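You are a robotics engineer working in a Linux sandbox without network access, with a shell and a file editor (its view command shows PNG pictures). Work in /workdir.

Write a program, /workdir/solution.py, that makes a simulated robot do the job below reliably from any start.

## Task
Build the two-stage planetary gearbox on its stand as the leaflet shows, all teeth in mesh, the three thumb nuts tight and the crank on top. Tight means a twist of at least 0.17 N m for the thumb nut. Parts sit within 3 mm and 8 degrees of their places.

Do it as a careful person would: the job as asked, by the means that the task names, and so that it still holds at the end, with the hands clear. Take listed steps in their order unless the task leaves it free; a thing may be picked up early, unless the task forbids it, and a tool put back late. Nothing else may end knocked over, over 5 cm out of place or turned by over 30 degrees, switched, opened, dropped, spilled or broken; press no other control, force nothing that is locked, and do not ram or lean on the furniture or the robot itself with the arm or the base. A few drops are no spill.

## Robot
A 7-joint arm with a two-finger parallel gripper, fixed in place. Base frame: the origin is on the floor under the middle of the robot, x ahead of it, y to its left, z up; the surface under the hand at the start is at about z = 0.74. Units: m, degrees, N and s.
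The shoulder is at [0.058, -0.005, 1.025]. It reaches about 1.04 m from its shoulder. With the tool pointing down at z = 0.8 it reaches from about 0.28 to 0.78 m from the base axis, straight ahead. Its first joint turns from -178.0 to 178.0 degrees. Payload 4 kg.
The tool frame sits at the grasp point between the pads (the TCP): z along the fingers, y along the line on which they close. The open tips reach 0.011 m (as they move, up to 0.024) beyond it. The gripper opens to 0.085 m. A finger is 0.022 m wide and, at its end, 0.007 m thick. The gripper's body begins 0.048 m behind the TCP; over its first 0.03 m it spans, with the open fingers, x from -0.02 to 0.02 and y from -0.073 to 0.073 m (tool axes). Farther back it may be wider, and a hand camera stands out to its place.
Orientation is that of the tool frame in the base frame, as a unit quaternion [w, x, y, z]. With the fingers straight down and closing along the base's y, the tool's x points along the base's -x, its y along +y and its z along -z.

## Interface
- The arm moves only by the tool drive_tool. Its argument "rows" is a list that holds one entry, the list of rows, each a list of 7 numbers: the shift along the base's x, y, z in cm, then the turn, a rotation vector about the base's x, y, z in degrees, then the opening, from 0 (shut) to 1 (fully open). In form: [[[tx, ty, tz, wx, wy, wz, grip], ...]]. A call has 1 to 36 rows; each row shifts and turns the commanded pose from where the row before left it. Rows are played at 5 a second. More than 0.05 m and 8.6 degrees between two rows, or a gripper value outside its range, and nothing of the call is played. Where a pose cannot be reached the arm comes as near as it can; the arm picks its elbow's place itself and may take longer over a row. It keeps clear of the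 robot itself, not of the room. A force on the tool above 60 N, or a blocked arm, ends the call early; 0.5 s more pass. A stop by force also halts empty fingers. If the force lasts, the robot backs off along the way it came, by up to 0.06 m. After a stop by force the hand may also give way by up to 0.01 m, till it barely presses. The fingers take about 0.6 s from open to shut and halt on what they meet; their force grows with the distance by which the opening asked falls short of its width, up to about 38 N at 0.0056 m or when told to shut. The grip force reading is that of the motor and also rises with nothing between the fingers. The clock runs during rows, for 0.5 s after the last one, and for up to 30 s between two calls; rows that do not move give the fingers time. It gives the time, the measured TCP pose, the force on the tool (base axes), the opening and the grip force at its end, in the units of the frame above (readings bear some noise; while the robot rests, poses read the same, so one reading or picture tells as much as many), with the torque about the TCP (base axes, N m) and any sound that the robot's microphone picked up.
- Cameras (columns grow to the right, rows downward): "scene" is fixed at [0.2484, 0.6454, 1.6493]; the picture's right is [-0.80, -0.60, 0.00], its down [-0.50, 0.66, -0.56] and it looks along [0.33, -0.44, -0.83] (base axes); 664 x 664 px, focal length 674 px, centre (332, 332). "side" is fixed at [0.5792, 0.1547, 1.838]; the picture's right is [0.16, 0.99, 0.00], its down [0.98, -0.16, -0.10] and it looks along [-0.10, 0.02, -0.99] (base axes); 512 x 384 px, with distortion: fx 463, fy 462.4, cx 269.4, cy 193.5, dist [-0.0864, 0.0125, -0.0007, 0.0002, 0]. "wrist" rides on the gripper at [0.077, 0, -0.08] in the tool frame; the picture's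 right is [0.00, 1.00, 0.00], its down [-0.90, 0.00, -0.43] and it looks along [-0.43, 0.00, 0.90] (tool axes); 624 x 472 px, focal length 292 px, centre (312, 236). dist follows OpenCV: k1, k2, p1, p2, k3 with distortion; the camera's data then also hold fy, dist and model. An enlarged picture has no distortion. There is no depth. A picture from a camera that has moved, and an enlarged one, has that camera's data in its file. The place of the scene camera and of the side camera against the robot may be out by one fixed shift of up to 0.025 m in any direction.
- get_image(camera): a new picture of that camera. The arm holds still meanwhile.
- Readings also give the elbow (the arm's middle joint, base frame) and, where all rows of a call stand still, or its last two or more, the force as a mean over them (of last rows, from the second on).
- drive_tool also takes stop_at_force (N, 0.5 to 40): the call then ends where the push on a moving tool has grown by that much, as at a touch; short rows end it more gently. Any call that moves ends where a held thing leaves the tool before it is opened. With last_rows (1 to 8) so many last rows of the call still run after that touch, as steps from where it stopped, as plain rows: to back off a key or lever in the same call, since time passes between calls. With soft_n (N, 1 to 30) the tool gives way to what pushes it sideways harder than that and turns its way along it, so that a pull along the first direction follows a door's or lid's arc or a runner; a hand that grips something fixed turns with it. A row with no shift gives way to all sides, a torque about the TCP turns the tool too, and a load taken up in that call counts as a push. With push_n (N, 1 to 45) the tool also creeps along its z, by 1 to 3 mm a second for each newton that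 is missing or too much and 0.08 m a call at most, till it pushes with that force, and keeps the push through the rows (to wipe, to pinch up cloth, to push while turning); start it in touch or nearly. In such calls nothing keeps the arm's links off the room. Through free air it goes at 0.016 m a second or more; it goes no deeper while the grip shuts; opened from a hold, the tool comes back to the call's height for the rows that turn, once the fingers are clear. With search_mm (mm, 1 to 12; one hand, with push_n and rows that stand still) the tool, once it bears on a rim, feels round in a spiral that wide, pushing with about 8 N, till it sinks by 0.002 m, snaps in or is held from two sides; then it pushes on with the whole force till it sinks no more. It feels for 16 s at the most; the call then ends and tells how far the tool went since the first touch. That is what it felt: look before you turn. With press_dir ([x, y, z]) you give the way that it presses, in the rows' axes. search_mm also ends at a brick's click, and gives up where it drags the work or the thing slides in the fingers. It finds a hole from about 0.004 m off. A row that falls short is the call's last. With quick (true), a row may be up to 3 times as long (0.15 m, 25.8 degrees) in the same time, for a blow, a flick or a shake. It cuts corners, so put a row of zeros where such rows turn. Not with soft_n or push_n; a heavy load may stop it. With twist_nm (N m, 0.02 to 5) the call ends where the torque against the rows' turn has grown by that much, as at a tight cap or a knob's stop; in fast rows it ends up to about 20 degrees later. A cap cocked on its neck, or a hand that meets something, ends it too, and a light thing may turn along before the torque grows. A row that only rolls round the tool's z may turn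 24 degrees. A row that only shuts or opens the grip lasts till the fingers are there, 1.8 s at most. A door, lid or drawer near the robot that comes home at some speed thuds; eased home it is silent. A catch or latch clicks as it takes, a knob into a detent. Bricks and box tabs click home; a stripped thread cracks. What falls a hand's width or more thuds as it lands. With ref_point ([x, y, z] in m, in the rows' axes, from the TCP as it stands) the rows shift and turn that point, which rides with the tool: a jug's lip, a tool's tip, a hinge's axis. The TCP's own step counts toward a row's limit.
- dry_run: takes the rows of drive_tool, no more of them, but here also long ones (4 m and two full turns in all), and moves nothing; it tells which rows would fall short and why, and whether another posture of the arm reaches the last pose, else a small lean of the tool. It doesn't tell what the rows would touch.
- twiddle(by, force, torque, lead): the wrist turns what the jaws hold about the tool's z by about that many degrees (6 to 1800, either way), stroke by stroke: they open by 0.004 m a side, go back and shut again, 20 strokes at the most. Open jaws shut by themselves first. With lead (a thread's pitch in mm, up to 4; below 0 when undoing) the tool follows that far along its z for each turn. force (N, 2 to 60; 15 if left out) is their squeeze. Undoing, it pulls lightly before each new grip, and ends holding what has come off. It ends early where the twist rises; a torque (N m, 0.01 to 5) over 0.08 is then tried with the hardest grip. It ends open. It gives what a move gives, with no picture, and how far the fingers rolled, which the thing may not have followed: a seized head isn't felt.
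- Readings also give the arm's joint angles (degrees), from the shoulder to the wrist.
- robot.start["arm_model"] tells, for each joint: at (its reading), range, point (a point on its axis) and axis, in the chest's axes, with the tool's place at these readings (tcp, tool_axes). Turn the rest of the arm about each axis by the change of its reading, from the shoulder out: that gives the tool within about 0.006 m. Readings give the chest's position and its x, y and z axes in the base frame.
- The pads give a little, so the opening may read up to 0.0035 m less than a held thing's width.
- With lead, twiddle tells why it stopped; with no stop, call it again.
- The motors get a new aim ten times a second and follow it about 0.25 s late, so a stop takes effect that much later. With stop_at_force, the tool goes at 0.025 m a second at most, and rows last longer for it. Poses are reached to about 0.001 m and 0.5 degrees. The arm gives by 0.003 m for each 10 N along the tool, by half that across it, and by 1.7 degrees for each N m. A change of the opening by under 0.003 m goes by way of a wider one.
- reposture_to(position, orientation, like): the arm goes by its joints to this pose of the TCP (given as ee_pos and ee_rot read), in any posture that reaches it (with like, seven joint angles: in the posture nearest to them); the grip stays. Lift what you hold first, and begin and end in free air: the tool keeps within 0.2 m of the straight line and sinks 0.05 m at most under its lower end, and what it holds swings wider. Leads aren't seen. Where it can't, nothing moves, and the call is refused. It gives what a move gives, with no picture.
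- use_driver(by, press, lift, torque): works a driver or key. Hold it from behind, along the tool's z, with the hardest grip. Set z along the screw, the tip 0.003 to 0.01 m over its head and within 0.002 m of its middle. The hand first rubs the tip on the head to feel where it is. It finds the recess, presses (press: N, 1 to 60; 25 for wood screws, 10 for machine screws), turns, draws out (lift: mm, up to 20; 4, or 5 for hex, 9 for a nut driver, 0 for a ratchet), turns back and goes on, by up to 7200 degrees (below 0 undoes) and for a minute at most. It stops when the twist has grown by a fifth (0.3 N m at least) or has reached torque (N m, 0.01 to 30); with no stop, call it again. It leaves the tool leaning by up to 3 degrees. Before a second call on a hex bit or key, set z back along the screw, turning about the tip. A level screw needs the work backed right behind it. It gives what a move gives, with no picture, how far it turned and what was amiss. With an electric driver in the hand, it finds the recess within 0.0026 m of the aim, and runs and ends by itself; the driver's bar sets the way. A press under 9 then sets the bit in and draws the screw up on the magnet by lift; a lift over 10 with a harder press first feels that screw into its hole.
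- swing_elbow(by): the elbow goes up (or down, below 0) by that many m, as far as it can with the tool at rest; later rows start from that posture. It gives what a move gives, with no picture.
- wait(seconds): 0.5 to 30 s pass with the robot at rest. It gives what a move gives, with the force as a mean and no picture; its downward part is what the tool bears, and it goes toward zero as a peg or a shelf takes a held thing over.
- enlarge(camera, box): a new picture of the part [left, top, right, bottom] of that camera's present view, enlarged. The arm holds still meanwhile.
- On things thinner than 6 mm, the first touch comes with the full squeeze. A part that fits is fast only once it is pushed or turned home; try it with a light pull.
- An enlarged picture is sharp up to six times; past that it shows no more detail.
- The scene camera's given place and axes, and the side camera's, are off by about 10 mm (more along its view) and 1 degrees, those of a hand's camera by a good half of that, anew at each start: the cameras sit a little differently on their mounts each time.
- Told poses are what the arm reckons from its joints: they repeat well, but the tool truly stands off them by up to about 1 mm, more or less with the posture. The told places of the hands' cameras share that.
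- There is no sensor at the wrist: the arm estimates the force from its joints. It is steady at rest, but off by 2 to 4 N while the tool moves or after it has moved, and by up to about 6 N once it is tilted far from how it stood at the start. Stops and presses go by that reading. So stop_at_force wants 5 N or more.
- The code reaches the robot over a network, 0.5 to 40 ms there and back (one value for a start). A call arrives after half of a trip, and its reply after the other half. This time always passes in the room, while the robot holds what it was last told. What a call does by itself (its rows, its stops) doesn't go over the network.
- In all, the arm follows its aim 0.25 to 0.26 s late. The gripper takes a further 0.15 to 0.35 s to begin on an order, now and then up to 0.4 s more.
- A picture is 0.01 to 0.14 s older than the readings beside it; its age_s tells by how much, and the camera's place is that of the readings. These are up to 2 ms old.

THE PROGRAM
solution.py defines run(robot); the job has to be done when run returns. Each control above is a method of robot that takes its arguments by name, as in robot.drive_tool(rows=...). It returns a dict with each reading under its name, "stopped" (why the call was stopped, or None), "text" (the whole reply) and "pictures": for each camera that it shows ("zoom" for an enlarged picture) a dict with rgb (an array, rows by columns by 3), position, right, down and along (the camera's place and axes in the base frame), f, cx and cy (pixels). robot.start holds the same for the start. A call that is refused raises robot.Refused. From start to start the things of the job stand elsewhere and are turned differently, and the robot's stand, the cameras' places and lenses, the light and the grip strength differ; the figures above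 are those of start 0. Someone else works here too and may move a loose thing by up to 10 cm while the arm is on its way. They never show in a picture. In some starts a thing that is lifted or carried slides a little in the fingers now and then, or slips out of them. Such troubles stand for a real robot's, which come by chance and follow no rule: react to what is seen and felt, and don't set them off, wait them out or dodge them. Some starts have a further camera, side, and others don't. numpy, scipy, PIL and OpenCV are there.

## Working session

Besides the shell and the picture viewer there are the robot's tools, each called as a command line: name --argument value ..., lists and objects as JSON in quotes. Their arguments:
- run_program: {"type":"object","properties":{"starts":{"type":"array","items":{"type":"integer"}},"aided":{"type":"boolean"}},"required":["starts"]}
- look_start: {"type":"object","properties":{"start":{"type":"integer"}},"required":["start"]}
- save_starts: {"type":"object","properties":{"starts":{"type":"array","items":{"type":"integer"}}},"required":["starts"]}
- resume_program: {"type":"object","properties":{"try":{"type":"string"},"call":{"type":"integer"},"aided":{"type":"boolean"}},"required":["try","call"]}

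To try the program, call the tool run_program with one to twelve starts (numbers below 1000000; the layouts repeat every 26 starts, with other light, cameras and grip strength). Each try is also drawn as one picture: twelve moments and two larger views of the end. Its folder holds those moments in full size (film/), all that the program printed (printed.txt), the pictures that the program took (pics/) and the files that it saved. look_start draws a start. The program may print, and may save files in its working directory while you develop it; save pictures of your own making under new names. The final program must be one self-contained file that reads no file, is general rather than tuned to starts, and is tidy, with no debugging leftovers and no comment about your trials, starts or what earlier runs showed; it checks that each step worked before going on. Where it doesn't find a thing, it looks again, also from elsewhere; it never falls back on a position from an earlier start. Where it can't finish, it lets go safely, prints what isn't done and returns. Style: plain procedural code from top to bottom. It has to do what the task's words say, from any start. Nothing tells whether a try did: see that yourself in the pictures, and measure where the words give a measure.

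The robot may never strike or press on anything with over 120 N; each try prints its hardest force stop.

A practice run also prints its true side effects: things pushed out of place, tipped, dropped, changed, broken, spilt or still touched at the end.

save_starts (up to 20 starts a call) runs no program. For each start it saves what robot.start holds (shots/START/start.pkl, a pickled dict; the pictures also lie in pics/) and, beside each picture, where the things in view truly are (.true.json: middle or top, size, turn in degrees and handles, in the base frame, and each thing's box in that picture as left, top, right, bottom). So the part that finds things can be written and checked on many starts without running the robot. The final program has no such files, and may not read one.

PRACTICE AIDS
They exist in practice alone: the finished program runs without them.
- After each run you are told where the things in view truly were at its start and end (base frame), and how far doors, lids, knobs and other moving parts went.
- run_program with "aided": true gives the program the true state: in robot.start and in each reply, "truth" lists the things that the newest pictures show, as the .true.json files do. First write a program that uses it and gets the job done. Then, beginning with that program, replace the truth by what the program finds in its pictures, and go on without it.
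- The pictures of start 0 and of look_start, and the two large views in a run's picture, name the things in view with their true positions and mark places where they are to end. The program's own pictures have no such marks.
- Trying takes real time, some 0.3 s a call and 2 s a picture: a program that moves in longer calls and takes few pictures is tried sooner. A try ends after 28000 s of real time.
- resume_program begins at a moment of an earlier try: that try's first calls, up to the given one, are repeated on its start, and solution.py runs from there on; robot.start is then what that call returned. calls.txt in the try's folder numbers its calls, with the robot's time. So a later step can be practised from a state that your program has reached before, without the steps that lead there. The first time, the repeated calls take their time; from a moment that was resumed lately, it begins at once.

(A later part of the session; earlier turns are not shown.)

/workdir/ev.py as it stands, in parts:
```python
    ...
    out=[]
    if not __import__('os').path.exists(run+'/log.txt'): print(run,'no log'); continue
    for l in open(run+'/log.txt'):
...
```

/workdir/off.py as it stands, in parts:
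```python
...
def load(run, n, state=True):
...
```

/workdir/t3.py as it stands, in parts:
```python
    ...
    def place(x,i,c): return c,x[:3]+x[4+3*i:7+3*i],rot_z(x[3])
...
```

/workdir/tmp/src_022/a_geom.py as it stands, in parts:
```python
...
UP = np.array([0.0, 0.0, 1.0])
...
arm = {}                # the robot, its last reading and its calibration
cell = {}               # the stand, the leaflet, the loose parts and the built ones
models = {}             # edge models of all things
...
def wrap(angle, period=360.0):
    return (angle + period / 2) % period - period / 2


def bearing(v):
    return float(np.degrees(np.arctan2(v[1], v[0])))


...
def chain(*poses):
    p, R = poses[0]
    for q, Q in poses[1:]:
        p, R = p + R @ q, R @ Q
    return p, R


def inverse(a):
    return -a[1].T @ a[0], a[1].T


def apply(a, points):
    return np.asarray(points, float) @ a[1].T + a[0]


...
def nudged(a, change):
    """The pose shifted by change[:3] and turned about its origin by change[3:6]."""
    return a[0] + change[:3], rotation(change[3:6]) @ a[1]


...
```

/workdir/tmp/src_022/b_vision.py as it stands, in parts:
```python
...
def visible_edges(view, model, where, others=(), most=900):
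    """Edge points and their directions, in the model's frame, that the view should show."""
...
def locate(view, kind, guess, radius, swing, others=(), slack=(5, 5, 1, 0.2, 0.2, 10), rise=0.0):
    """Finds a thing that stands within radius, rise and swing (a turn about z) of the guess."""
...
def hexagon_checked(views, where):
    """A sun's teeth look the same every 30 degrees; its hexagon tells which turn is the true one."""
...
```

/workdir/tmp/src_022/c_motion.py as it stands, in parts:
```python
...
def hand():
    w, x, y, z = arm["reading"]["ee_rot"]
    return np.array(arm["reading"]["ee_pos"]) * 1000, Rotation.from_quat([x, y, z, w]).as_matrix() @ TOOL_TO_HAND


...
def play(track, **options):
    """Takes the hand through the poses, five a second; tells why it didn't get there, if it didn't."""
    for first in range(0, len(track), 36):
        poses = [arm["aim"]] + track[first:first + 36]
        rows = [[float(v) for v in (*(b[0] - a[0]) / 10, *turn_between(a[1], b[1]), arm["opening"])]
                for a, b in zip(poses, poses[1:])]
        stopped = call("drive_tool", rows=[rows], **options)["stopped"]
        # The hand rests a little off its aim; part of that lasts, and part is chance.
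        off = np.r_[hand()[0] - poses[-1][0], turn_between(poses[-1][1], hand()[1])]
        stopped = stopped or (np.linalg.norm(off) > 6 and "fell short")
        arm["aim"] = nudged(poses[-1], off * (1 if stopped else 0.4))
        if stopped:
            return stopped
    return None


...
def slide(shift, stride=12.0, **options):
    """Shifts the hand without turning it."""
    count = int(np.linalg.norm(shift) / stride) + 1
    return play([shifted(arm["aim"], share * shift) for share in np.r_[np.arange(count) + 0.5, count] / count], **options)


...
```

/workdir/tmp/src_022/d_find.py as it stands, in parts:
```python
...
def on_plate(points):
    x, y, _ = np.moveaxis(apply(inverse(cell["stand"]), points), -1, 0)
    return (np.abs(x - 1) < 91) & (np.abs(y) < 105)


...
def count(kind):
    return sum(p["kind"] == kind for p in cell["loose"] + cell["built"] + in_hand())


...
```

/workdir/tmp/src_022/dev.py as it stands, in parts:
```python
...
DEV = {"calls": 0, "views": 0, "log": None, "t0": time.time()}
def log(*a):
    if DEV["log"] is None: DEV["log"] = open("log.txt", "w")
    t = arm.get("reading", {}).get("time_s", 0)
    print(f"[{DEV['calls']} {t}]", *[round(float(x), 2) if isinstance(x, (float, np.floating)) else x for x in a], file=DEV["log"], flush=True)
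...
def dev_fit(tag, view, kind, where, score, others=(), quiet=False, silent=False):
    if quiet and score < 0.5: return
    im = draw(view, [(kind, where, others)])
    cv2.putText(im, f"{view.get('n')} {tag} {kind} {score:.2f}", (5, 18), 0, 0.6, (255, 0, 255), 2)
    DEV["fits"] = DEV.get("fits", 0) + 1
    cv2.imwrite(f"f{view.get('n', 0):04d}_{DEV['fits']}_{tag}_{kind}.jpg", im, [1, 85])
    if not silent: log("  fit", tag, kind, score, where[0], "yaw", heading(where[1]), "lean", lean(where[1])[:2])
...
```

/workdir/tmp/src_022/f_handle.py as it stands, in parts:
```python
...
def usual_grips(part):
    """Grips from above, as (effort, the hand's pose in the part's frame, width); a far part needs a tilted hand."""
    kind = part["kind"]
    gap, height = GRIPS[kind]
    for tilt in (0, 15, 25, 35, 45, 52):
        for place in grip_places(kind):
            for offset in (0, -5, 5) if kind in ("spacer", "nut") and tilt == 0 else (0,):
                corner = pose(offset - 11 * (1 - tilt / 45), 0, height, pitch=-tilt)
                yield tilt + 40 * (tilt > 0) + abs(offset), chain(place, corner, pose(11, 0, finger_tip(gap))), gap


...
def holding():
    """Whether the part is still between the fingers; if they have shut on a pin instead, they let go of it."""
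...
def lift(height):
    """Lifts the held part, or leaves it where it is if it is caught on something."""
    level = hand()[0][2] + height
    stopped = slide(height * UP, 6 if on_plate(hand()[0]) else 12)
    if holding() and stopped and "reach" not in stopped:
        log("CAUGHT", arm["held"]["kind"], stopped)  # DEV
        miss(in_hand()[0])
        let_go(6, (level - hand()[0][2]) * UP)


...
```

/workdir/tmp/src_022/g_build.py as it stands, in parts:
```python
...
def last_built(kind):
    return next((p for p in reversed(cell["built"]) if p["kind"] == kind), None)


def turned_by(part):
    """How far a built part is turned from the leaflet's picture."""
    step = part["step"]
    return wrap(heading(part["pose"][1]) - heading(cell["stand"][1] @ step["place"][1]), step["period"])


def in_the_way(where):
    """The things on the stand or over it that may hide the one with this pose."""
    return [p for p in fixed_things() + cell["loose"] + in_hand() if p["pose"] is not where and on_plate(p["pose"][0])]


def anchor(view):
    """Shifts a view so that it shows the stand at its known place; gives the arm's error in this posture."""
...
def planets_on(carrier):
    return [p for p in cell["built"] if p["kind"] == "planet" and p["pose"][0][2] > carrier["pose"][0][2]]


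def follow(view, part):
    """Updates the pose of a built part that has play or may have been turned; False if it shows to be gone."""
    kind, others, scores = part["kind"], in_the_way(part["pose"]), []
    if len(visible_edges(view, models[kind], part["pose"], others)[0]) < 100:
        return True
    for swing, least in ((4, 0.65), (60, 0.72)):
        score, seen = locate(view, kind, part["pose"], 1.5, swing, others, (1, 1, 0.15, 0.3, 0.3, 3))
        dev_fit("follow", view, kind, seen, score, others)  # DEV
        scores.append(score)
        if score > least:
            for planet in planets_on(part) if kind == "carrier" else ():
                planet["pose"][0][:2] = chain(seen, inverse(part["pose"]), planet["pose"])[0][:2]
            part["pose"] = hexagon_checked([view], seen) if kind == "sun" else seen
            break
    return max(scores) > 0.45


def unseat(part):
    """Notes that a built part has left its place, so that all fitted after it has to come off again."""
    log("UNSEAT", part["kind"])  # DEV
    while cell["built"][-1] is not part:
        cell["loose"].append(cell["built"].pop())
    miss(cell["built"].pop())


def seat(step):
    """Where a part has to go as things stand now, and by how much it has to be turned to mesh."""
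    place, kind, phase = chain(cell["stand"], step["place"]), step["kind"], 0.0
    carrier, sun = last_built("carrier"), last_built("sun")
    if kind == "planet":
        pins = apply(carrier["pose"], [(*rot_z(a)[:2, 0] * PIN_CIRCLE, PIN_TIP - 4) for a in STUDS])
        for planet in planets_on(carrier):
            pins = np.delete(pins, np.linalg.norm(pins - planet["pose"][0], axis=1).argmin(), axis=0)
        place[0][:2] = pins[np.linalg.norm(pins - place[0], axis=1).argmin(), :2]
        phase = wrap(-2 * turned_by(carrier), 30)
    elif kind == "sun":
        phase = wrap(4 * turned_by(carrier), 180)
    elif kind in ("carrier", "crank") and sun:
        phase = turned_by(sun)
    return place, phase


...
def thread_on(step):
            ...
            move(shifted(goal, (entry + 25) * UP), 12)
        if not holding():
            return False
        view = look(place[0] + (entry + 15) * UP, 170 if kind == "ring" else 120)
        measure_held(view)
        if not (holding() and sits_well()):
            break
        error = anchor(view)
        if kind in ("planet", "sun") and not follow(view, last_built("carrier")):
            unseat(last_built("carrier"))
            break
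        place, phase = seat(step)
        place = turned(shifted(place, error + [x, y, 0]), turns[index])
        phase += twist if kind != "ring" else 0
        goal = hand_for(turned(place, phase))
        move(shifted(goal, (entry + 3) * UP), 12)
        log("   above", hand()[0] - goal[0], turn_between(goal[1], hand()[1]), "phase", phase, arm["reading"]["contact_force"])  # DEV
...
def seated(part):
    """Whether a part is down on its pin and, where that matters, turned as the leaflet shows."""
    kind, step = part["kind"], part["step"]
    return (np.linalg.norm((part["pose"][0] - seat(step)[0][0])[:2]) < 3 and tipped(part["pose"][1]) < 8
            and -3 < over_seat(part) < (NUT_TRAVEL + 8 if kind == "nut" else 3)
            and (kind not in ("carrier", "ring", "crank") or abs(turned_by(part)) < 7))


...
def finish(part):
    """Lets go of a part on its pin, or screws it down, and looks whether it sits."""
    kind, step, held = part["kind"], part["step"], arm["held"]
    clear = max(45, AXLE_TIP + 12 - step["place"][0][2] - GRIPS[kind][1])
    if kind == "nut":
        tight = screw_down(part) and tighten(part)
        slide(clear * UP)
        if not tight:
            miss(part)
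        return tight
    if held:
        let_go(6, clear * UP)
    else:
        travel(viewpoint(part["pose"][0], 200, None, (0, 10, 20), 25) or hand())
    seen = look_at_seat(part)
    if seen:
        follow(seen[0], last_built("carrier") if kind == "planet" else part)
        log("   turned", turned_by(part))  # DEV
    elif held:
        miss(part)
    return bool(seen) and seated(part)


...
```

```bash
cd /workdir; export OMP_NUM_THREADS=1 OPENBLAS_NUM_THREADS=1; python3 - <<'E'
def sub(f,a,b):
    s=open(f).read(); assert s.count(a)==1,(f,a,s.count(a)); open(f,'w').write(s.replace(a,b))
sub('src/c_motion.py','''        stopped = stopped or (np.linalg.norm(off) > 6 and "fell short")
        arm["aim"] = nudged(poses[-1], off * (1 if stopped else 0.4))
        if stopped:
            return stopped
''','''        arm["aim"] = nudged(poses[-1], off * (1 if stopped else 0.4))
        if stopped or np.linalg.norm(off) > 6:
            return stopped or "fell short"
''')
sub('src/f_handle.py','''    stopped = slide(height * UP, 6 if on_plate(hand()[0]) else 12)
    if holding() and stopped and "reach" not in stopped:
''','''    stopped = slide(height * UP, 6 if on_plate(hand()[0]) else 12) or ""
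    if holding() and ("blocked" in stopped or "force" in stopped):
''')
sub('src/f_handle.py','''            for offset in (0, -5, 5) if kind in ("spacer", "nut") and tilt == 0 else (0,):
''','''            for offset in (0, -5, 5, -8, 8) if kind in ("spacer", "nut") and tilt == 0 else (0,):
''')
s=open('src/g_build.py').read()
a=s.index('def follow(view, part):'); b=s.index('def unseat(part):')
s=s[:a]+'''def follow(view, part):
    """Updates the pose of a built part that has play or may have been turned; gives the scores of the fits."""
    kind, others, scores = part["kind"], in_the_way(part["pose"]), []
    guess = (np.r_[cell["stand"][0][:2], part["pose"][0][2]], part["pose"][1]) if kind == "carrier" else part["pose"]
    if len(visible_edges(view, models[kind], guess, others)[0]) < 100:
        return []
    for radius, swing, least in ((1.2, 4, 0.65), (4 if kind == "planet" else 1.2, 60, 0.72)):
        score, seen = locate(view, kind, guess, radius, swing, others, (1, 1, 0.15, 0.3, 0.3, 3))
        dev_fit("follow", view, kind, seen, score, others)  # DEV
        scores.append(score)
        if score > least:
            for planet in planets_on(part) if kind == "carrier" else ():
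                planet["pose"][0][:2] = chain(seen, inverse(part["pose"]), planet["pose"])[0][:2]
            part["pose"] = hexagon_checked([view], seen) if kind == "sun" else seen
            break
    return scores


def follow_stage(view):
    """Updates the poses of the uppermost carrier and its planets; False if they show to be gone."""
    carrier = last_built("carrier")
    return max((score for part in [carrier] + planets_on(carrier) for score in follow(view, part)), default=1) > 0.45


def carried_round(points):
    """How far planets or their pins stand round the axle from where the leaflet shows them."""
    return np.mean([wrap(bearing(point) - 60, 120) for point in apply(inverse(cell["stand"]), points)])


def stage_turn():
    return carried_round([planet["pose"][0] for planet in planets_on(last_built("carrier"))])


'''+s[b:]
open('src/g_build.py','w').write(s)
sub('src/g_build.py','''        phase = wrap(-2 * turned_by(carrier), 30)
    elif kind == "sun":
        phase = wrap(4 * turned_by(carrier), 180)
''','''        phase = wrap(-2 * carried_round([place[0]]), 30)
    elif kind == "sun":
        phase = wrap(4 * stage_turn(), 180)
''')
sub('src/g_build.py','''not follow(view, last_built("carrier")):''','''not follow_stage(view):''')
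sub('src/g_build.py','''    """Whether a part is down on its pin and, where that matters, turned as the leaflet shows."""''','''    """Whether a part is down on its pin and turned as the leaflet shows; for a sun, also its planets."""''')
sub('src/g_build.py','''            and (kind not in ("carrier", "ring", "crank") or abs(turned_by(part)) < 7))
''','''            and (kind in ("planet", "spacer", "nut") or abs(turned_by(part)) < 7)
            and (kind != "sun" or abs(stage_turn()) < 3.7))
''')
sub('src/g_build.py','''        follow(seen[0], last_built("carrier") if kind == "planet" else part)
        log("   turned", turned_by(part))  # DEV
''','''        follow(seen[0], part)
        if kind in ("planet", "sun"):
            follow_stage(seen[0])
        log("   turned", turned_by(part), "stage", stage_turn() if kind == "sun" else None)  # DEV
''')
E
python3 mk.py lib; sed -n 1,25p base.py | cut -c1-160; ls runs/027_start293/pics | sed -n 100,104p; grep -c . runs/027_start293/calls.txt
```

```text
import numpy as np, cv2, pickle, time
from scipy.spatial.transform import Rotation as Ro
np.set_printoptions(precision=4,suppress=True,linewidth=200)
S={}
def pose(r):
    q=r['ee_rot']; return np.array(r['ee_pos']), Ro.from_quat([*q[1:],q[0]]).as_matrix()
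def Rz(a): return Ro.from_euler('z',a,degrees=True).as_matrix()
def Ry(a): return Ro.from_euler('y',a,degrees=True).as_matrix()
DOWN=np.diag([-1.,1,-1])
def ori(yaw,tilt=0): return Rz(yaw)@Ry(-tilt)@DOWN
def init(robot):
    S['robot']=robot;S['r']=robot.start;S['grip']=1.0;S['n']=0;S['log']=[]
def go(p,R=None,grip=None,step=0.04,astep=8,hold=0,**kw):
    p0,R0=pose(S['r'])
    if R is None:R=R0
    if grip is not None:S['grip']=grip
    d=np.array(p)-p0;w=Ro.from_matrix(R@R0.T).as_rotvec(degrees=True)
    n=int(max(1,np.ceil(np.linalg.norm(d)/step),np.ceil(np.linalg.norm(w)/astep)))
    rows=[[*(d*100/n),*(w/n),S['grip']]]*n+[[0]*6+[S['grip']]]*hold
    for i in range(0,len(rows),36):
        r=S['robot'].drive_tool(rows=[[list(map(float,x)) for x in rows[i:i+36]]],**kw);S['r']=r
        if r['stopped']:print('STOP',r['stopped']);break
    p1,R1=pose(r)
    print('go',np.array(p),'err mm',(p1-p)*1000,'deg',Ro.from_matrix(R1@R.T).as_rotvec(degrees=True),'F',r['contact_force'],'w',r['width'],'t',r['time_s'],list(
    return r
211_zoom.png
213_zoom.json
213_zoom.png
220_zoom.json
220_zoom.png
614
```

```bash
cd /workdir; cat off.py | cut -c1-200 | head -30
```

```text
# offline helpers
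from lib import *
import lib, glob, json
from PIL import Image
models.update({kind: make_model(solids) for kind, solids in shapes().items()})
lib.log = lambda *a: print(*[round(float(x), 2) if isinstance(x, (float, np.floating)) else x for x in a]) if lib.VERBOSE else None
lib.VERBOSE = False
_fit = lib.dev_fit
lib.dev_fit = lambda *a, **k: None
_idx = {}
def load(run, n, state=True):
    d = pickle.load(open(f'{run}/v{n:04d}.pkl', 'rb'))
    if run not in _idx:
        _idx[run] = [(f, json.load(open(f))) for f in sorted(glob.glob(f'{run}/pics/*.json')) if 'true' not in f]
    p = d['pic']
    def dist(j):
        j = j[1]
        return np.abs(np.array(j['position']) - p['position']).sum() * 100 + abs(j['f'] - p['f']) / 100 + abs(j['cx'] - p['cx']) / 100 + abs(j['cy'] - p['cy']) / 100 + abs(j.get('time_s', d['reading']
    f = min(_idx[run], key=dist)[0]
    pic = dict(p, rgb=np.array(Image.open(f[:-5] + '.png').convert('RGB')))
    arm.clear(); arm.update(d['arm'], reading=d['reading']); arm['lens'] = dict(arm['lens'], rgb=np.zeros((472, 624, 3), np.float32))
    if state: cell.clear(); cell.update(d['cell'])
    view = make_view(pic); view['told'] = view['pose']; view['pose'] = chain(view['told'], arm['mount'])
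    view['fingers'] = finger_depths(view, width()); view['n'] = n; view['file'] = f[:-5] + '.png'
    return view
def views(run):
    return [int(f[-8:-4]) for f in sorted(glob.glob(f'{run}/v*.pkl'))]
NAMES = {'planet gear': 'planet', 'sun gear': 'sun', 'planet carrier': 'carrier', 'ring gear': 'ring', 'spacer': 'spacer', 'crank': 'crank'}
def truth(s):
    return [(NAMES[t['name']], np.array(t['centre']) * 1000, t['yaw']) for t in json.load(open(f'shots/{s % 26}/pics/000_scene.true.json'))['things'] if t['name'] in NAMES]
```

```bash
cd /workdir; export OMP_NUM_THREADS=1 OPENBLAS_NUM_THREADS=1; cat > tmp/t_stage.py <<'E'
import sys; sys.path.insert(0,'.')
from off import *
import time
for run in sys.argv[1:]:
    L=[l.split() for l in open(run+'/log.txt')]
    out=[]
    for t in L:
        if t[2:5] in (['fit','held','sun'],['fit','built','sun']):
            n=int(t[0][1:])
            view=load(run,n)
            if np.linalg.norm((hand()[0]-cell['stand'][0])[:2])>30: continue
            anchor(view)
            before=stage_turn()
            car=last_built('carrier'); t0=time.time()
            sc=[follow(view,p) for p in [car]+planets_on(car)]
            out.append(f"{t[3][0]} {before:+.1f}>{stage_turn():+.1f} "+','.join('%d'%(100*s[-1]) if s else '-' for s in sc))
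    print(run[5:].replace('_start','/'),' | '.join(out))
E
python3 tmp/t_stage.py runs/027_* 2>&1 | cut -c1-420
```

```text
027/156 h +1.7>+1.5 94,72,87,84 | b +1.7>+0.9 89,75,87,79 | h -1.1>-0.8 94,71,-,71 | b -1.1>-0.1 81,77,85,73
027/194 h -0.4>-0.5 92,77,92,90 | b -0.3>-0.4 95,81,89,84 | h +0.3>+0.2 97,86,84,81 | b +0.3>+0.6 86,90,90,84
027/214 h +0.1>+0.2 91,77,88,90 | b +0.2>+0.1 97,82,86,84 | h +0.3>+0.1 95,-,82,81 | b +0.2>+0.5 90,81,84,84
027/236 h +0.5>+0.7 97,81,85,95 | b +0.4>+0.6 100,84,85,95 | h -0.2>-0.2 96,94,77,92 | b -0.2>-0.1 87,95,82,90
027/243 h -0.9>-0.9 88,74,82,81 | b -0.7>-0.7 93,73,80,80 | h -0.3>-0.0 88,76,71,- | b -0.4>-0.2 80,76,74,84
027/292 h +0.7>+0.7 92,89,82,82 | b +0.6>+0.5 95,89,88,84 | h -0.5>-0.4 93,78,82,79 | b -0.5>-0.4 88,79,83,83
027/293 h +0.2>+0.0 94,82,83,93 | b +0.2>+0.0 91,86,89,83 | h +5.6>+0.2 87,84,90,91 | h +5.6>+0.2 81,83,92,89 | h +5.6>-0.0 81,84,93,91 | h +5.6>+0.0 81,85,92,91 | h +5.6>+0.1 83,86,91,88 | h +5.6>+0.5 87,83,88,90 | h +5.6>+0.5 83,84,92,90 | b +5.6>+4.3 55,35,45,84
027/296 h -0.0>+0.2 87,80,79,71 | b +0.1>+0.5 85,79,80,75 | h -0.0>+0.6 92,75,79,73 | b -0.2>+0.1 84,77,85,76
027/341 h +1.7>+1.4 92,75,78,84 | b +1.7>+1.0 91,77,80,78 | h +2.1>+2.2 83,74,77,- | b +2.2>+0.4 80,75,76,81
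027/342 h -1.4>-1.4 95,81,91,92 | b -1.4>-0.4 94,85,90,87 | h +0.3>+0.3 98,-,88,80 | b +0.4>+0.3 94,86,86,85
027/344 h +0.8>+0.7 94,83,86,80 | b +0.8>+0.5 89,91,88,82 | h +0.6>+0.6 96,-,80,81 | b +0.6>+0.2 93,84,79,83
027/365 h -0.9>-0.8 94,80,80,89 | b -0.8>-0.9 95,80,86,82 | h +0.1>+0.0 94,81,84,90 | b -0.0>-0.1 85,85,82,88
```

```bash
cd /workdir && ls && wc -l src/*.py && cat mk.py
```

```text
base.py
e1.py
e2.py
e3.py
ev.py
lg.sh
lib.py
mk.py
mkck.py
mont.py
off.py
pics
runs
shots
solution.py
src
start0
t1.py
t10.py
t11.py
t2.py
t3.py
t4.py
t5.py
t6.py
t7.py
t8.py
t9.py
tmp
vis.py
   226 src/a_geom.py
   232 src/b_vision.py
   336 src/c_motion.py
   261 src/d_find.py
    73 src/dev.py
   201 src/e_stray.py
   340 src/f_handle.py
   322 src/g_build.py
    40 src/w_run.py
    19 src/x_acc.py
    24 src/x_build.py
     7 src/x_drop.py
     8 src/x_drop2.py
     4 src/x_drop3.py
    56 src/x_nut.py
     7 src/x_prep.py
     3 src/x_short.py
    15 src/x_survey.py
    25 src/x_tight.py
     4 src/x_upto15.py
  2203 total
import sys,re,base64
# usage: mk.py final | mk.py dev main.py [checkpoint]
import glob
parts=sorted(glob.glob('src/[a-w]_*.py'))
src=''.join(open(f).read() for f in parts)
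if sys.argv[1]=='final':
    src=''.join(l for l in src.splitlines(True) if not l.rstrip().endswith('# DEV'))
    src=src.rstrip()+'\n'
else:
    src+=open('src/dev.py').read()
    src+='\nRESUME = %r\n'%(base64.b64encode(open(sys.argv[3],'rb').read()) if len(sys.argv)>3 else None)
    src+='if RESUME: dev_resume()\n'
    if len(sys.argv)>2 and sys.argv[2]!='-': src+=open('src/'+sys.argv[2]).read()
open('solution.py' if sys.argv[1]!='lib' else 'lib.py','w').write(src)
```

```bash
cd /workdir && cat src/a_geom.py src/b_vision.py
```

```text
"""Builds the two-stage planetary gearbox on its stand, in the order of the leaflet.

Units are mm, degrees and N.  A pose is a pair (position, rotation matrix).
The hand frame is the tool frame turned so that its z points up along the wrist;
the hand camera is on its +x side and the fingers close along its y.
The stand frame has its origin on the axle, on top of the blue disc, with x toward the leaflet.
Things are found by fitting the edges of their shapes to pictures of the hand camera.
"""
from itertools import product

import cv2
import numpy as np
from scipy.ndimage import gaussian_filter
from scipy.spatial import cKDTree
from scipy.spatial.transform import Rotation

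UP = np.array([0.0, 0.0, 1.0])
TOOL_TO_HAND = np.diag([1.0, -1.0, -1.0])

TABLE = -22.9           # table top, in the stand frame
STUD_CIRCLE = 68.0
STUD_TIP = 61.2
AXLE_TIP = 70.2
PIN_CIRCLE = 30.0
PIN_TIP = 23.8          # above the carrier's underside
STUDS = (0, 120, 240)
EITHER_WAY_UP = ("spacer", "ring")

arm = {}                # the robot, its last reading and its calibration
cell = {}               # the stand, the leaflet, the loose parts and the built ones
models = {}             # edge models of all things


# ---------------------------------------------------------------- geometry

def unit(v):
    return v / np.maximum(np.linalg.norm(v, axis=-1, keepdims=True), 1e-12)


def wrap(angle, period=360.0):
    return (angle + period / 2) % period - period / 2


def bearing(v):
    return float(np.degrees(np.arctan2(v[1], v[0])))


def rotation(vector):
    return Rotation.from_rotvec(vector, degrees=True).as_matrix()


def turn_between(R0, R1):
    return Rotation.from_matrix(R1 @ R0.T).as_rotvec(degrees=True)


def rot_z(angle):
    return rotation([0, 0, angle])


def lean(R):
    """The rotation vector that tips the vertical over to the frame's z axis."""
    axis = np.cross(UP, R[:, 2])
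    return unit(axis) * np.degrees(np.arctan2(np.linalg.norm(axis), R[2, 2]))


def tipped(R):
    return float(np.degrees(np.arccos(np.clip(R[2, 2], -1, 1))))


def heading(R):
    return bearing((rotation(-lean(R)) @ R)[:, 0])


def pose(x=0.0, y=0.0, z=0.0, yaw=0.0, pitch=0.0):
    return np.array([x, y, z], float), rot_z(yaw) @ rotation([0, pitch, 0])


def chain(*poses):
    p, R = poses[0]
    for q, Q in poses[1:]:
        p, R = p + R @ q, R @ Q
    return p, R


def inverse(a):
    return -a[1].T @ a[0], a[1].T


def apply(a, points):
    return np.asarray(points, float) @ a[1].T + a[0]


def shifted(a, shift):
    return a[0] + shift, a[1]


def turned(a, angle):
    return a[0], rot_z(angle) @ a[1]


def spun(a, angle):
    """The pose turned about its own z axis."""
    return a[0], a[1] @ rot_z(angle)


def nudged(a, change):
    """The pose shifted by change[:3] and turned about its origin by change[3:6]."""
    return a[0] + change[:3], rotation(change[3:6]) @ a[1]


# ---------------------------------------------------------------- shapes
# A solid is a stack of (outline, z); an outline that runs clockwise is a hole.

def circle(r, corners=48, x=0.0, turn=0.0):
    a = np.radians(turn + np.arange(corners) * 360 / corners)
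    return np.c_[x + r * np.cos(a), r * np.sin(a)]


def rectangle(x0, x1, half):
    return np.array([[x1, -half], [x1, half], [x0, half], [x0, -half]], float)


def rounded_bar(x0, x1, half):
    a = np.radians(np.linspace(-90, 90, 13))
    return np.r_[np.c_[x1 + half * np.cos(a), half * np.sin(a)], [[x0, half], [x0, -half]]]


def prism(outline, z0, z1):
    return [(outline, z0), (outline, z1)]


def lathe(profile, corners=48, x=0.0, turn=0.0):
    return [(circle(r, corners, x, turn), z) for r, z in profile]


def bore(r, height, corners=32, x=0.0, turn=0.0):
    return prism(circle(r, corners, x, turn)[::-1], 0, height)


def around(solid, count):
    turns = [rot_z(i * 360 / count)[:2, :2] for i in range(count)]
    return [[(outline @ R.T, z) for outline, z in solid] for R in turns]


def tooth(flank, height):
    """A tooth from its (radius, half width) pairs, with a roof at either end."""
    outline = np.array([(r, -w) for r, w in flank] + flank[::-1], float)
    ridge = outline * [1, 0.33]
    return [(ridge, 0), (outline, 1.6), (outline, height - 1.6), (ridge, height)]


def shapes():
    """The solids of each thing, listed so that later ones cover earlier ones."""
    gear = around(tooth([(11.6, 1.7), (13.6, 1.95), (15.3, 1.6), (17.1, 0.55)], 10), 12)
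    gear.append(prism(circle(11.9), 0, 10))
    a = np.radians(np.arange(112) * 360 / 112)
    knurl = circle(1, 112) * (12.05 + 0.42 * np.cos(14 * a))[:, None]
    return {
        "planet": gear + [lathe([(7.5, 10), (7.5, 19.6), (7.1, 20)]), bore(3.82, 20)],
        "sun": gear + [prism(circle(10), 10, 21.5),
                       lathe([(8.1, 21.5), (8.1, 28), (6.43, 29.85)], 6), bore(3.3, 29.85)],
        "spacer": [lathe([(7.1, 0), (7.48, 0.4), (7.48, 19.6), (7.1, 20)]), bore(3.42, 20)],
        "nut": [prism(circle(6.5, 32), 0, 3.5),
                [(knurl * 0.97, 3.5), (knurl, 3.85), (knurl, 13.2), (knurl * 0.97, 13.55)],
                bore(3.33, 13.55)],
        "carrier": around(prism(rounded_bar(9, PIN_CIRCLE, 7), 0, 7.5), 3)
        + [prism(circle(13), 0, 7.5), bore(8.65, 7.5, 6)]
        + around(lathe([(3.5, 7.5), (3.5, 21.8), (1.96, PIN_TIP)], 24, PIN_CIRCLE), 3),
        "crank": [prism(rounded_bar(-20, 36, 7), 0, 7.5), prism(circle(13), 0, 7.5),
                  bore(8.65, 7.5, 6, turn=30), lathe([(11, 0), (11, 15.8), (10.1, 16.8)], x=-26),
                  lathe([(6.5, 7.5), (6.5, 31.9), (5.55, 32.8)], x=36)],
        "ring": around(prism(rectangle(52, 64, 7), 0, 9.8), 3)
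        + around(prism(circle(8.9, 32, STUD_CIRCLE), 0, 9.8), 3)
        + [prism(circle(57.05, 96), 0, 9.8), bore(47.9, 9.8, 96)]
        + around(bore(3.4, 9.8, 24, STUD_CIRCLE), 3)
        + around(tooth([(43.1, 0.74), (45.5, 2.1), (47.9, 3.45)], 9.8), 36),
        "stand": [prism(rectangle(-90.2, 92, 105.05), TABLE, -4.7), prism(circle(40.1, 96), -4.7, 0),
                  prism(circle(6.1, 32), 0, 7.05),
                  lathe([(3, 7.05), (3, AXLE_TIP - 2.1), (1.5, AXLE_TIP)], 24)]
        + around(prism(circle(10.05, 48, STUD_CIRCLE), -4.7, 8), 3)
        + around(lathe([(3, 8), (3, STUD_TIP - 1.5), (2.05, STUD_TIP)], 24, STUD_CIRCLE), 3),
        "leaflet": [[(rectangle(0, 2, 210), 2), (rectangle(150, 152, 210), 262)]],
    }


def make_model(solids):
    """Samples the edges of the solids, and maps their tops and bottoms to tell what they hide."""
    span = max(np.abs(outline).max() for solid in solids for outline, _ in solid) + 2
    grid = max(0.2, span / 400)
    top = np.full((int(2 * span / grid),) * 2, -99, np.float32)
    bottom = -top
    edges = []
    for solid in solids:
        here = np.array([np.c_[outline, np.full(len(outline), z)] for outline, z in solid])
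        after = np.roll(here, -1, axis=1)
        sides = unit(np.cross((after - here)[:-1] + (after - here)[1:], np.diff(here + after, axis=0)))
        lid = np.broadcast_to(UP, here[:1].shape)
        faces = np.concatenate([-lid, sides, lid])
        crease = np.zeros(here.shape[:2] + (1,))
        crease[[0, -1]] = 1
        edges.append(np.dstack([here, after, faces[:-1], faces[1:], crease]))
        hollow = np.cross(here[0], after[0])[:, 2].sum() < 0
        if not hollow:
            edges.append(np.dstack([here[:-1], here[1:], sides, np.roll(sides, 1, axis=1), crease[1:] * 0]))
        for low, high in zip(here[:-1], here[1:]):
            for level in np.linspace(low, high, 5):
                corners = np.int32((level[:, :2] + span) / grid * 16)
                inside = cv2.fillPoly(np.zeros(top.shape, np.uint8), [corners], 1, shift=4) > 0
                top[inside] = -99 if hollow else level[0, 2]
                bottom[inside] = np.minimum(bottom[inside], level[0, 2])
    edges = np.concatenate([e.reshape(-1, 13) for e in edges])
    lengths = np.linalg.norm(edges[:, 3:6] - edges[:, :3], axis=1)
    counts = np.maximum(1, np.round(lengths / max(0.6, span / 70))).astype(int)
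    share = np.concatenate([(np.arange(n) + 0.5) / n for n in counts])[:, None]
    edges = np.repeat(edges, counts, axis=0)
    along = edges[:, 3:6] - edges[:, :3]
    points = edges[:, :3] + share * along
    rows, cols = np.nonzero(top[::10, ::10] > -99)
    surface = np.c_[cols * 10 * grid - span, rows * 10 * grid - span, top[rows * 10, cols * 10]]
    cloud = np.r_[surface, points]
    cloud = cloud[np.unique(np.round(cloud / 1.5), axis=0, return_index=True)[1]]
    return {"points": points, "along": unit(along), "below": edges[:, 6:9], "above": edges[:, 9:12],
            "crease": edges[:, 12] > 0, "top": top, "bottom": bottom, "span": span, "grid": grid,
            "box": np.array([points.min(axis=0), points.max(axis=0)]), "height": float(top.max()),
            "cloud": cloud, "middle": cloud.mean(axis=0)}


# ---------------------------------------------------------------- fitting shapes to pictures

def make_view(picture):
    """A picture with its camera's pose as told, and colours weighted to play shadows down."""
    axes = np.array([picture["right"], picture["down"], picture["along"]], float).T
    smooth = cv2.GaussianBlur(np.float32(picture["rgb"]), (0, 0), 0.8)
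    grey = smooth.mean(axis=2, keepdims=True)
    return {"pose": (np.array(picture["position"]) * 1000, Rotation.from_matrix(axes).as_matrix()),
            "f": picture["f"], "centre": np.array([picture["cx"], picture["cy"]]) - 0.5,
            "rgb": smooth, "image": grey * 0.6 + (smooth - grey) * 1.5}


def seen_from(frame, view):
    return dict(view, pose=chain(inverse(frame), view["pose"]))


def project(view, points):
    q = (points - view["pose"][0]) @ view["pose"][1]
    return q[..., :2] / np.maximum(q[..., 2:], 1e-3) * view["f"] + view["centre"]


def back_project(view, pixels, z):
    """Where the rays through the pixels meet the level z."""
    flat = (np.asarray(pixels, float) - view["centre"]) / view["f"]
    rays = np.concatenate([flat, np.ones_like(flat[..., :1])], axis=-1) @ view["pose"][1].T
    return view["pose"][0] + rays * (z - view["pose"][0][2]) / np.minimum(rays[..., 2:], -1e-3)


def pixels_per_mm(view, point):
    return view["f"] / np.linalg.norm(point - view["pose"][0])


def in_picture(view, pixels):
    return ((pixels > 3) & (pixels < np.array(view["rgb"].shape[1::-1]) - 4)).all(axis=-1)


def within(model, points, depth):
    """Which points, given in the model's frame, lie at least so deep inside it."""
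    cells = np.round((points[..., :2] + model["span"]) / model["grid"]).astype(int)
    cols, rows = np.moveaxis(np.clip(cells, 0, len(model["top"]) - 1), -1, 0)
    return (model["top"][rows, cols] > points[..., 2] + depth) & (model["bottom"][rows, cols] < points[..., 2] - depth)


def hidden_by(model, points, eye):
    """Which points the model hides from the eye; both are given in the model's frame."""
    rays = eye - points + 1e-9
    bounds = (model["box"][:, None] - points) / rays
    first, last = np.maximum(bounds.min(axis=0).max(axis=1), 0), bounds.max(axis=0).min(axis=1)
    hidden = first < last
    shares = first[hidden, None] + np.linspace(0, 1, 60) ** 1.5 * (last - first)[hidden, None]
    hidden[hidden] = within(model, points[hidden, None] + rays[hidden, None] * shares[..., None], 0.02).any(axis=1)
    return hidden


def hidden_by_fingers(view, points):
    """Which points, in the view's frame, lie behind the fingers."""
    if "fingers" not in view:
        return np.zeros(len(points), bool)
    pixels = np.round(project(view, points)).astype(int)
    size = np.array(view["fingers"].shape[::-1]) - 1
    cols, rows = np.clip(pixels, 0, size).T
    depth = (points - view["pose"][0]) @ view["pose"][1][:, 2]
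    return depth > view["fingers"][rows, cols]


def in_sight(view, points, others=()):
    """Which points the picture shows, with neither the fingers nor the other things in front."""
    shown = in_picture(view, project(view, points)) & ~hidden_by_fingers(view, points)
    for other in others:
        back = inverse(other["pose"])
        shown &= ~hidden_by(models[other["kind"]], apply(back, points + UP), apply(back, view["pose"][0]))
    return shown


def visible_edges(view, model, where, others=(), most=900):
    """Edge points and their directions, in the model's frame, that the view should show."""
    eye = apply(inverse(where), view["pose"][0])
    sight = eye - model["points"]
    below = (model["below"] * sight).sum(axis=1) > 0
    above = (model["above"] * sight).sum(axis=1) > 0
    index = np.flatnonzero((below != above) | (model["crease"] & above))
    index = index[np.linspace(0, len(index) - 1, min(len(index), 2 * most)).astype(int)]
    normals = model["below"][index] + model["above"][index]
    beside = model["points"][index] + 2.2 * model["grid"] * unit(normals * [1, 1, 0])
    shown = ~hidden_by(model, beside - 0.1 * np.sign(normals) * UP, eye)
    index = index[shown][in_sight(view, apply(where, beside[shown]), others)]
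    return model["points"][index], model["along"][index]


def edge_pixels(view, where, points, along):
    """Pixels of the edge points, and the edges' normals in the picture."""
    pixels = project(view, apply(where, points))
    run = unit(project(view, apply(where, points + 0.2 * along)) - pixels)
    return pixels, np.c_[run[:, 1], -run[:, 0]]


def sample(image, pixels):
    at = np.float32(pixels)
    return cv2.remap(image, at[..., 0], at[..., 1], cv2.INTER_LINEAR, borderMode=cv2.BORDER_REPLICATE)


def find_edges(view, pixels, normals, reach):
    """How far along each normal the picture has an edge, and a weight for its strength."""
    steps = np.arange(-np.ceil(reach) - 2, np.ceil(reach) + 2.1, 0.5)
    line = pixels[:, None] + steps[:, None] * normals[:, None]
    sideways = np.c_[-normals[:, 1], normals[:, 0]][:, None]
    profile = sum(sample(view["image"], line + s * sideways) for s in (-1.2, 0, 1.2)) / 3
    slope = np.linalg.norm(profile[:, 2:] - profile[:, :-2], axis=2)
    before, at, after = slope[:, :-2], slope[:, 1:-1], slope[:, 2:]
    steps = steps[2:-2]
    merit = np.sqrt(at) * ((at > before) & (at >= after)) * np.exp(-(steps / reach) ** 2)
    best = np.arange(len(pixels)), merit.argmax(axis=1)
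    bend = np.minimum(before[best] - 2 * at[best] + after[best], -1e-6)
    offsets = steps[best[1]] + 0.25 * (before[best] - after[best]) / bend
    weights = np.clip((at[best] - 1.5) / 5, 0, 1) * (np.abs(offsets) < reach) * (merit[best] > 0)
    return np.where(weights > 0, offsets, 0), weights


def edge_field(view, blur):
    """The direction of the picture's edges as a doubled angle, whatever their contrast."""
    gx = cv2.Sobel(view["image"], cv2.CV_32F, 1, 0) / 8
    gy = cv2.Sobel(view["image"], cv2.CV_32F, 0, 1) / 8
    xx, yy, xy = (gx * gx).sum(axis=2), (gy * gy).sum(axis=2), (gx * gy).sum(axis=2)
    field = np.dstack([xx - yy, 2 * xy]) / (xx + yy + 12)[..., None]
    return cv2.GaussianBlur(field, (0, 0), blur)


def agreement(field, pixels, normals):
    """How well the picture's edges run along the given ones: about 0 by chance, at most 1."""
    doubled = np.c_[normals[:, 0] ** 2 - normals[:, 1] ** 2, 2 * normals[:, 0] * normals[:, 1]]
    return (sample(field, pixels.reshape(-1, len(normals), 2)) * doubled).sum(axis=2).mean(axis=1)


def spread(radius, step):
    return np.arange(-round(radius / step), round(radius / step) + 1) * step


def shift_grid(step, x=0.0, y=0.0, z=0.0):
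    return np.stack(np.meshgrid(spread(x, step), spread(y, step), spread(z, step)), axis=-1).reshape(-1, 3)


def rank_poses(views, kind, guesses, shifts, step, others=(), most=250):
    """Each guessed pose with the shift that suits the pictures' edges best, the best pose first."""
    fields = [edge_field(view, max(0.8, 0.5 * step * pixels_per_mm(view, guesses[0][0]))) for view in views]
    ranked = []
    for where in guesses:
        scores = np.zeros(len(shifts))
        for view, field in zip(views, fields):
            points, along = visible_edges(view, models[kind], where, others, most)
            if len(points) > most / 10:
                normals = edge_pixels(view, where, points, along)[1]
                scores += agreement(field, project(view, apply(where, points) + shifts[:, None]), normals)
        ranked.append((scores.max(), shifted(where, shifts[scores.argmax()] * scores.any())))
    return [where for _, where in sorted(ranked, key=lambda entry: -entry[0])]


def match_edges(view, kind, where, reach, others=()):
    points, along = visible_edges(view, models[kind], where, others)
    if len(points) < 25:
        return None
    pixels, normals = edge_pixels(view, where, points, along)
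    offsets, weights = find_edges(view, pixels, normals, reach)
    return {"points": points, "pixels": pixels + offsets[:, None] * normals, "normals": normals,
            "weights": weights, "close": (np.abs(offsets) < 1.2) * np.minimum(1, 2 * weights)}


def edge_errors(view, where, match):
    return ((project(view, apply(where, match["points"])) - match["pixels"]) * match["normals"]).sum(axis=1)


def robust_fit(errors, weights, start, slack, scale, rounds=4):
    """Minimises errors(x), in pixels, ignoring outliers and keeping x within about slack of zero."""
    x = np.array(start, float)
    prior = 1 / np.array(slack, float) ** 2
    for _ in range(rounds):
        now = errors(x)
        slopes = np.array([errors(x + 1e-3 * e) - now for e in np.eye(len(x))]).T / 1e-3
        w = weights / (1 + (now / scale) ** 2)
        x -= np.linalg.solve((slopes.T * w) @ slopes + np.diag(prior), (slopes.T * w) @ now + prior * x)
    return x


def refine(views, kind, guess, slack, reach=1.0, others=()):
    """Fits a pose to pictures; gives the share of its edges that show in them, and the pose."""
    def matched(reaches):
        found = [match_edges(view, kind, nudged(guess, change), r, others) for view, r in zip(views, reaches)]
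        return [(view, match) for view, match in zip(views, found) if match]

    def errors(x):
        return np.concatenate([edge_errors(view, nudged(guess, x), match) for view, match in pairs])

    change = np.zeros(6)
    scales = np.array([pixels_per_mm(view, guess[0]) for view in views])
    for share, least in ((1, 2.5), (0.6, 2), (0.35, 1.8), (0.2, 1.5)):
        reaches = np.maximum(share * reach * scales, least)
        pairs = matched(reaches)
        if not pairs:
            return 0.0, guess
        weights = np.concatenate([match["weights"] for _, match in pairs])
        change = robust_fit(errors, weights * 150 / len(weights), change, slack, max(0.4, reaches.mean() / 4))
    close = [match["close"] for _, match in matched([2.0] * len(views))]
    return (float(np.concatenate(close).mean()) if close else 0.0), nudged(guess, change)


SYMMETRY = {"planet": 30, "sun": 60, "spacer": 360, "nut": 360 / 14, "carrier": 120,
            "ring": 120, "crank": 360, "stand": 360, "leaflet": 360}


def locate(view, kind, guess, radius, swing, others=(), slack=(5, 5, 1, 0.2, 0.2, 10), rise=0.0):
    """Finds a thing that stands within radius, rise and swing (a turn about z) of the guess."""
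    size = models[kind]["span"]
    step = max(radius / 8, 0.6, 1.2 / pixels_per_mm(view, guess[0]))
    swing = 0 if kind == "spacer" else min(swing, SYMMETRY[kind] / 2)
    while True:
        turn = np.degrees(1.5 * step / size)
        guesses = [turned(guess, a) for a in spread(swing, turn)]
        guess = rank_poses([view], kind, guesses, shift_grid(step, radius, radius, rise), step, others)[0]
        if step < max(0.9, 1.5 / pixels_per_mm(view, guess[0])):
            return refine([view], kind, guess, slack, 1.5 * step, others)
        radius, rise, swing, step = 1.5 * step, min(rise, 2 * step), min(swing, 1.2 * turn), step / 2.2


def hexagon_checked(views, where):
    """A sun's teeth look the same every 30 degrees; its hexagon tells which turn is the true one."""
    def shown(view, option):
        points, along = visible_edges(view, models["sun"], option)
        top = points[:, 2] > 22
        pixels, normals = edge_pixels(view, option, points[top], along[top])
        return agreement(edge_field(view, 0.8), pixels, normals)[0] if top.sum() > 9 else 0

    return max([where, spun(where, 30)], key=lambda option: sum(shown(view, option) for view in views))
```

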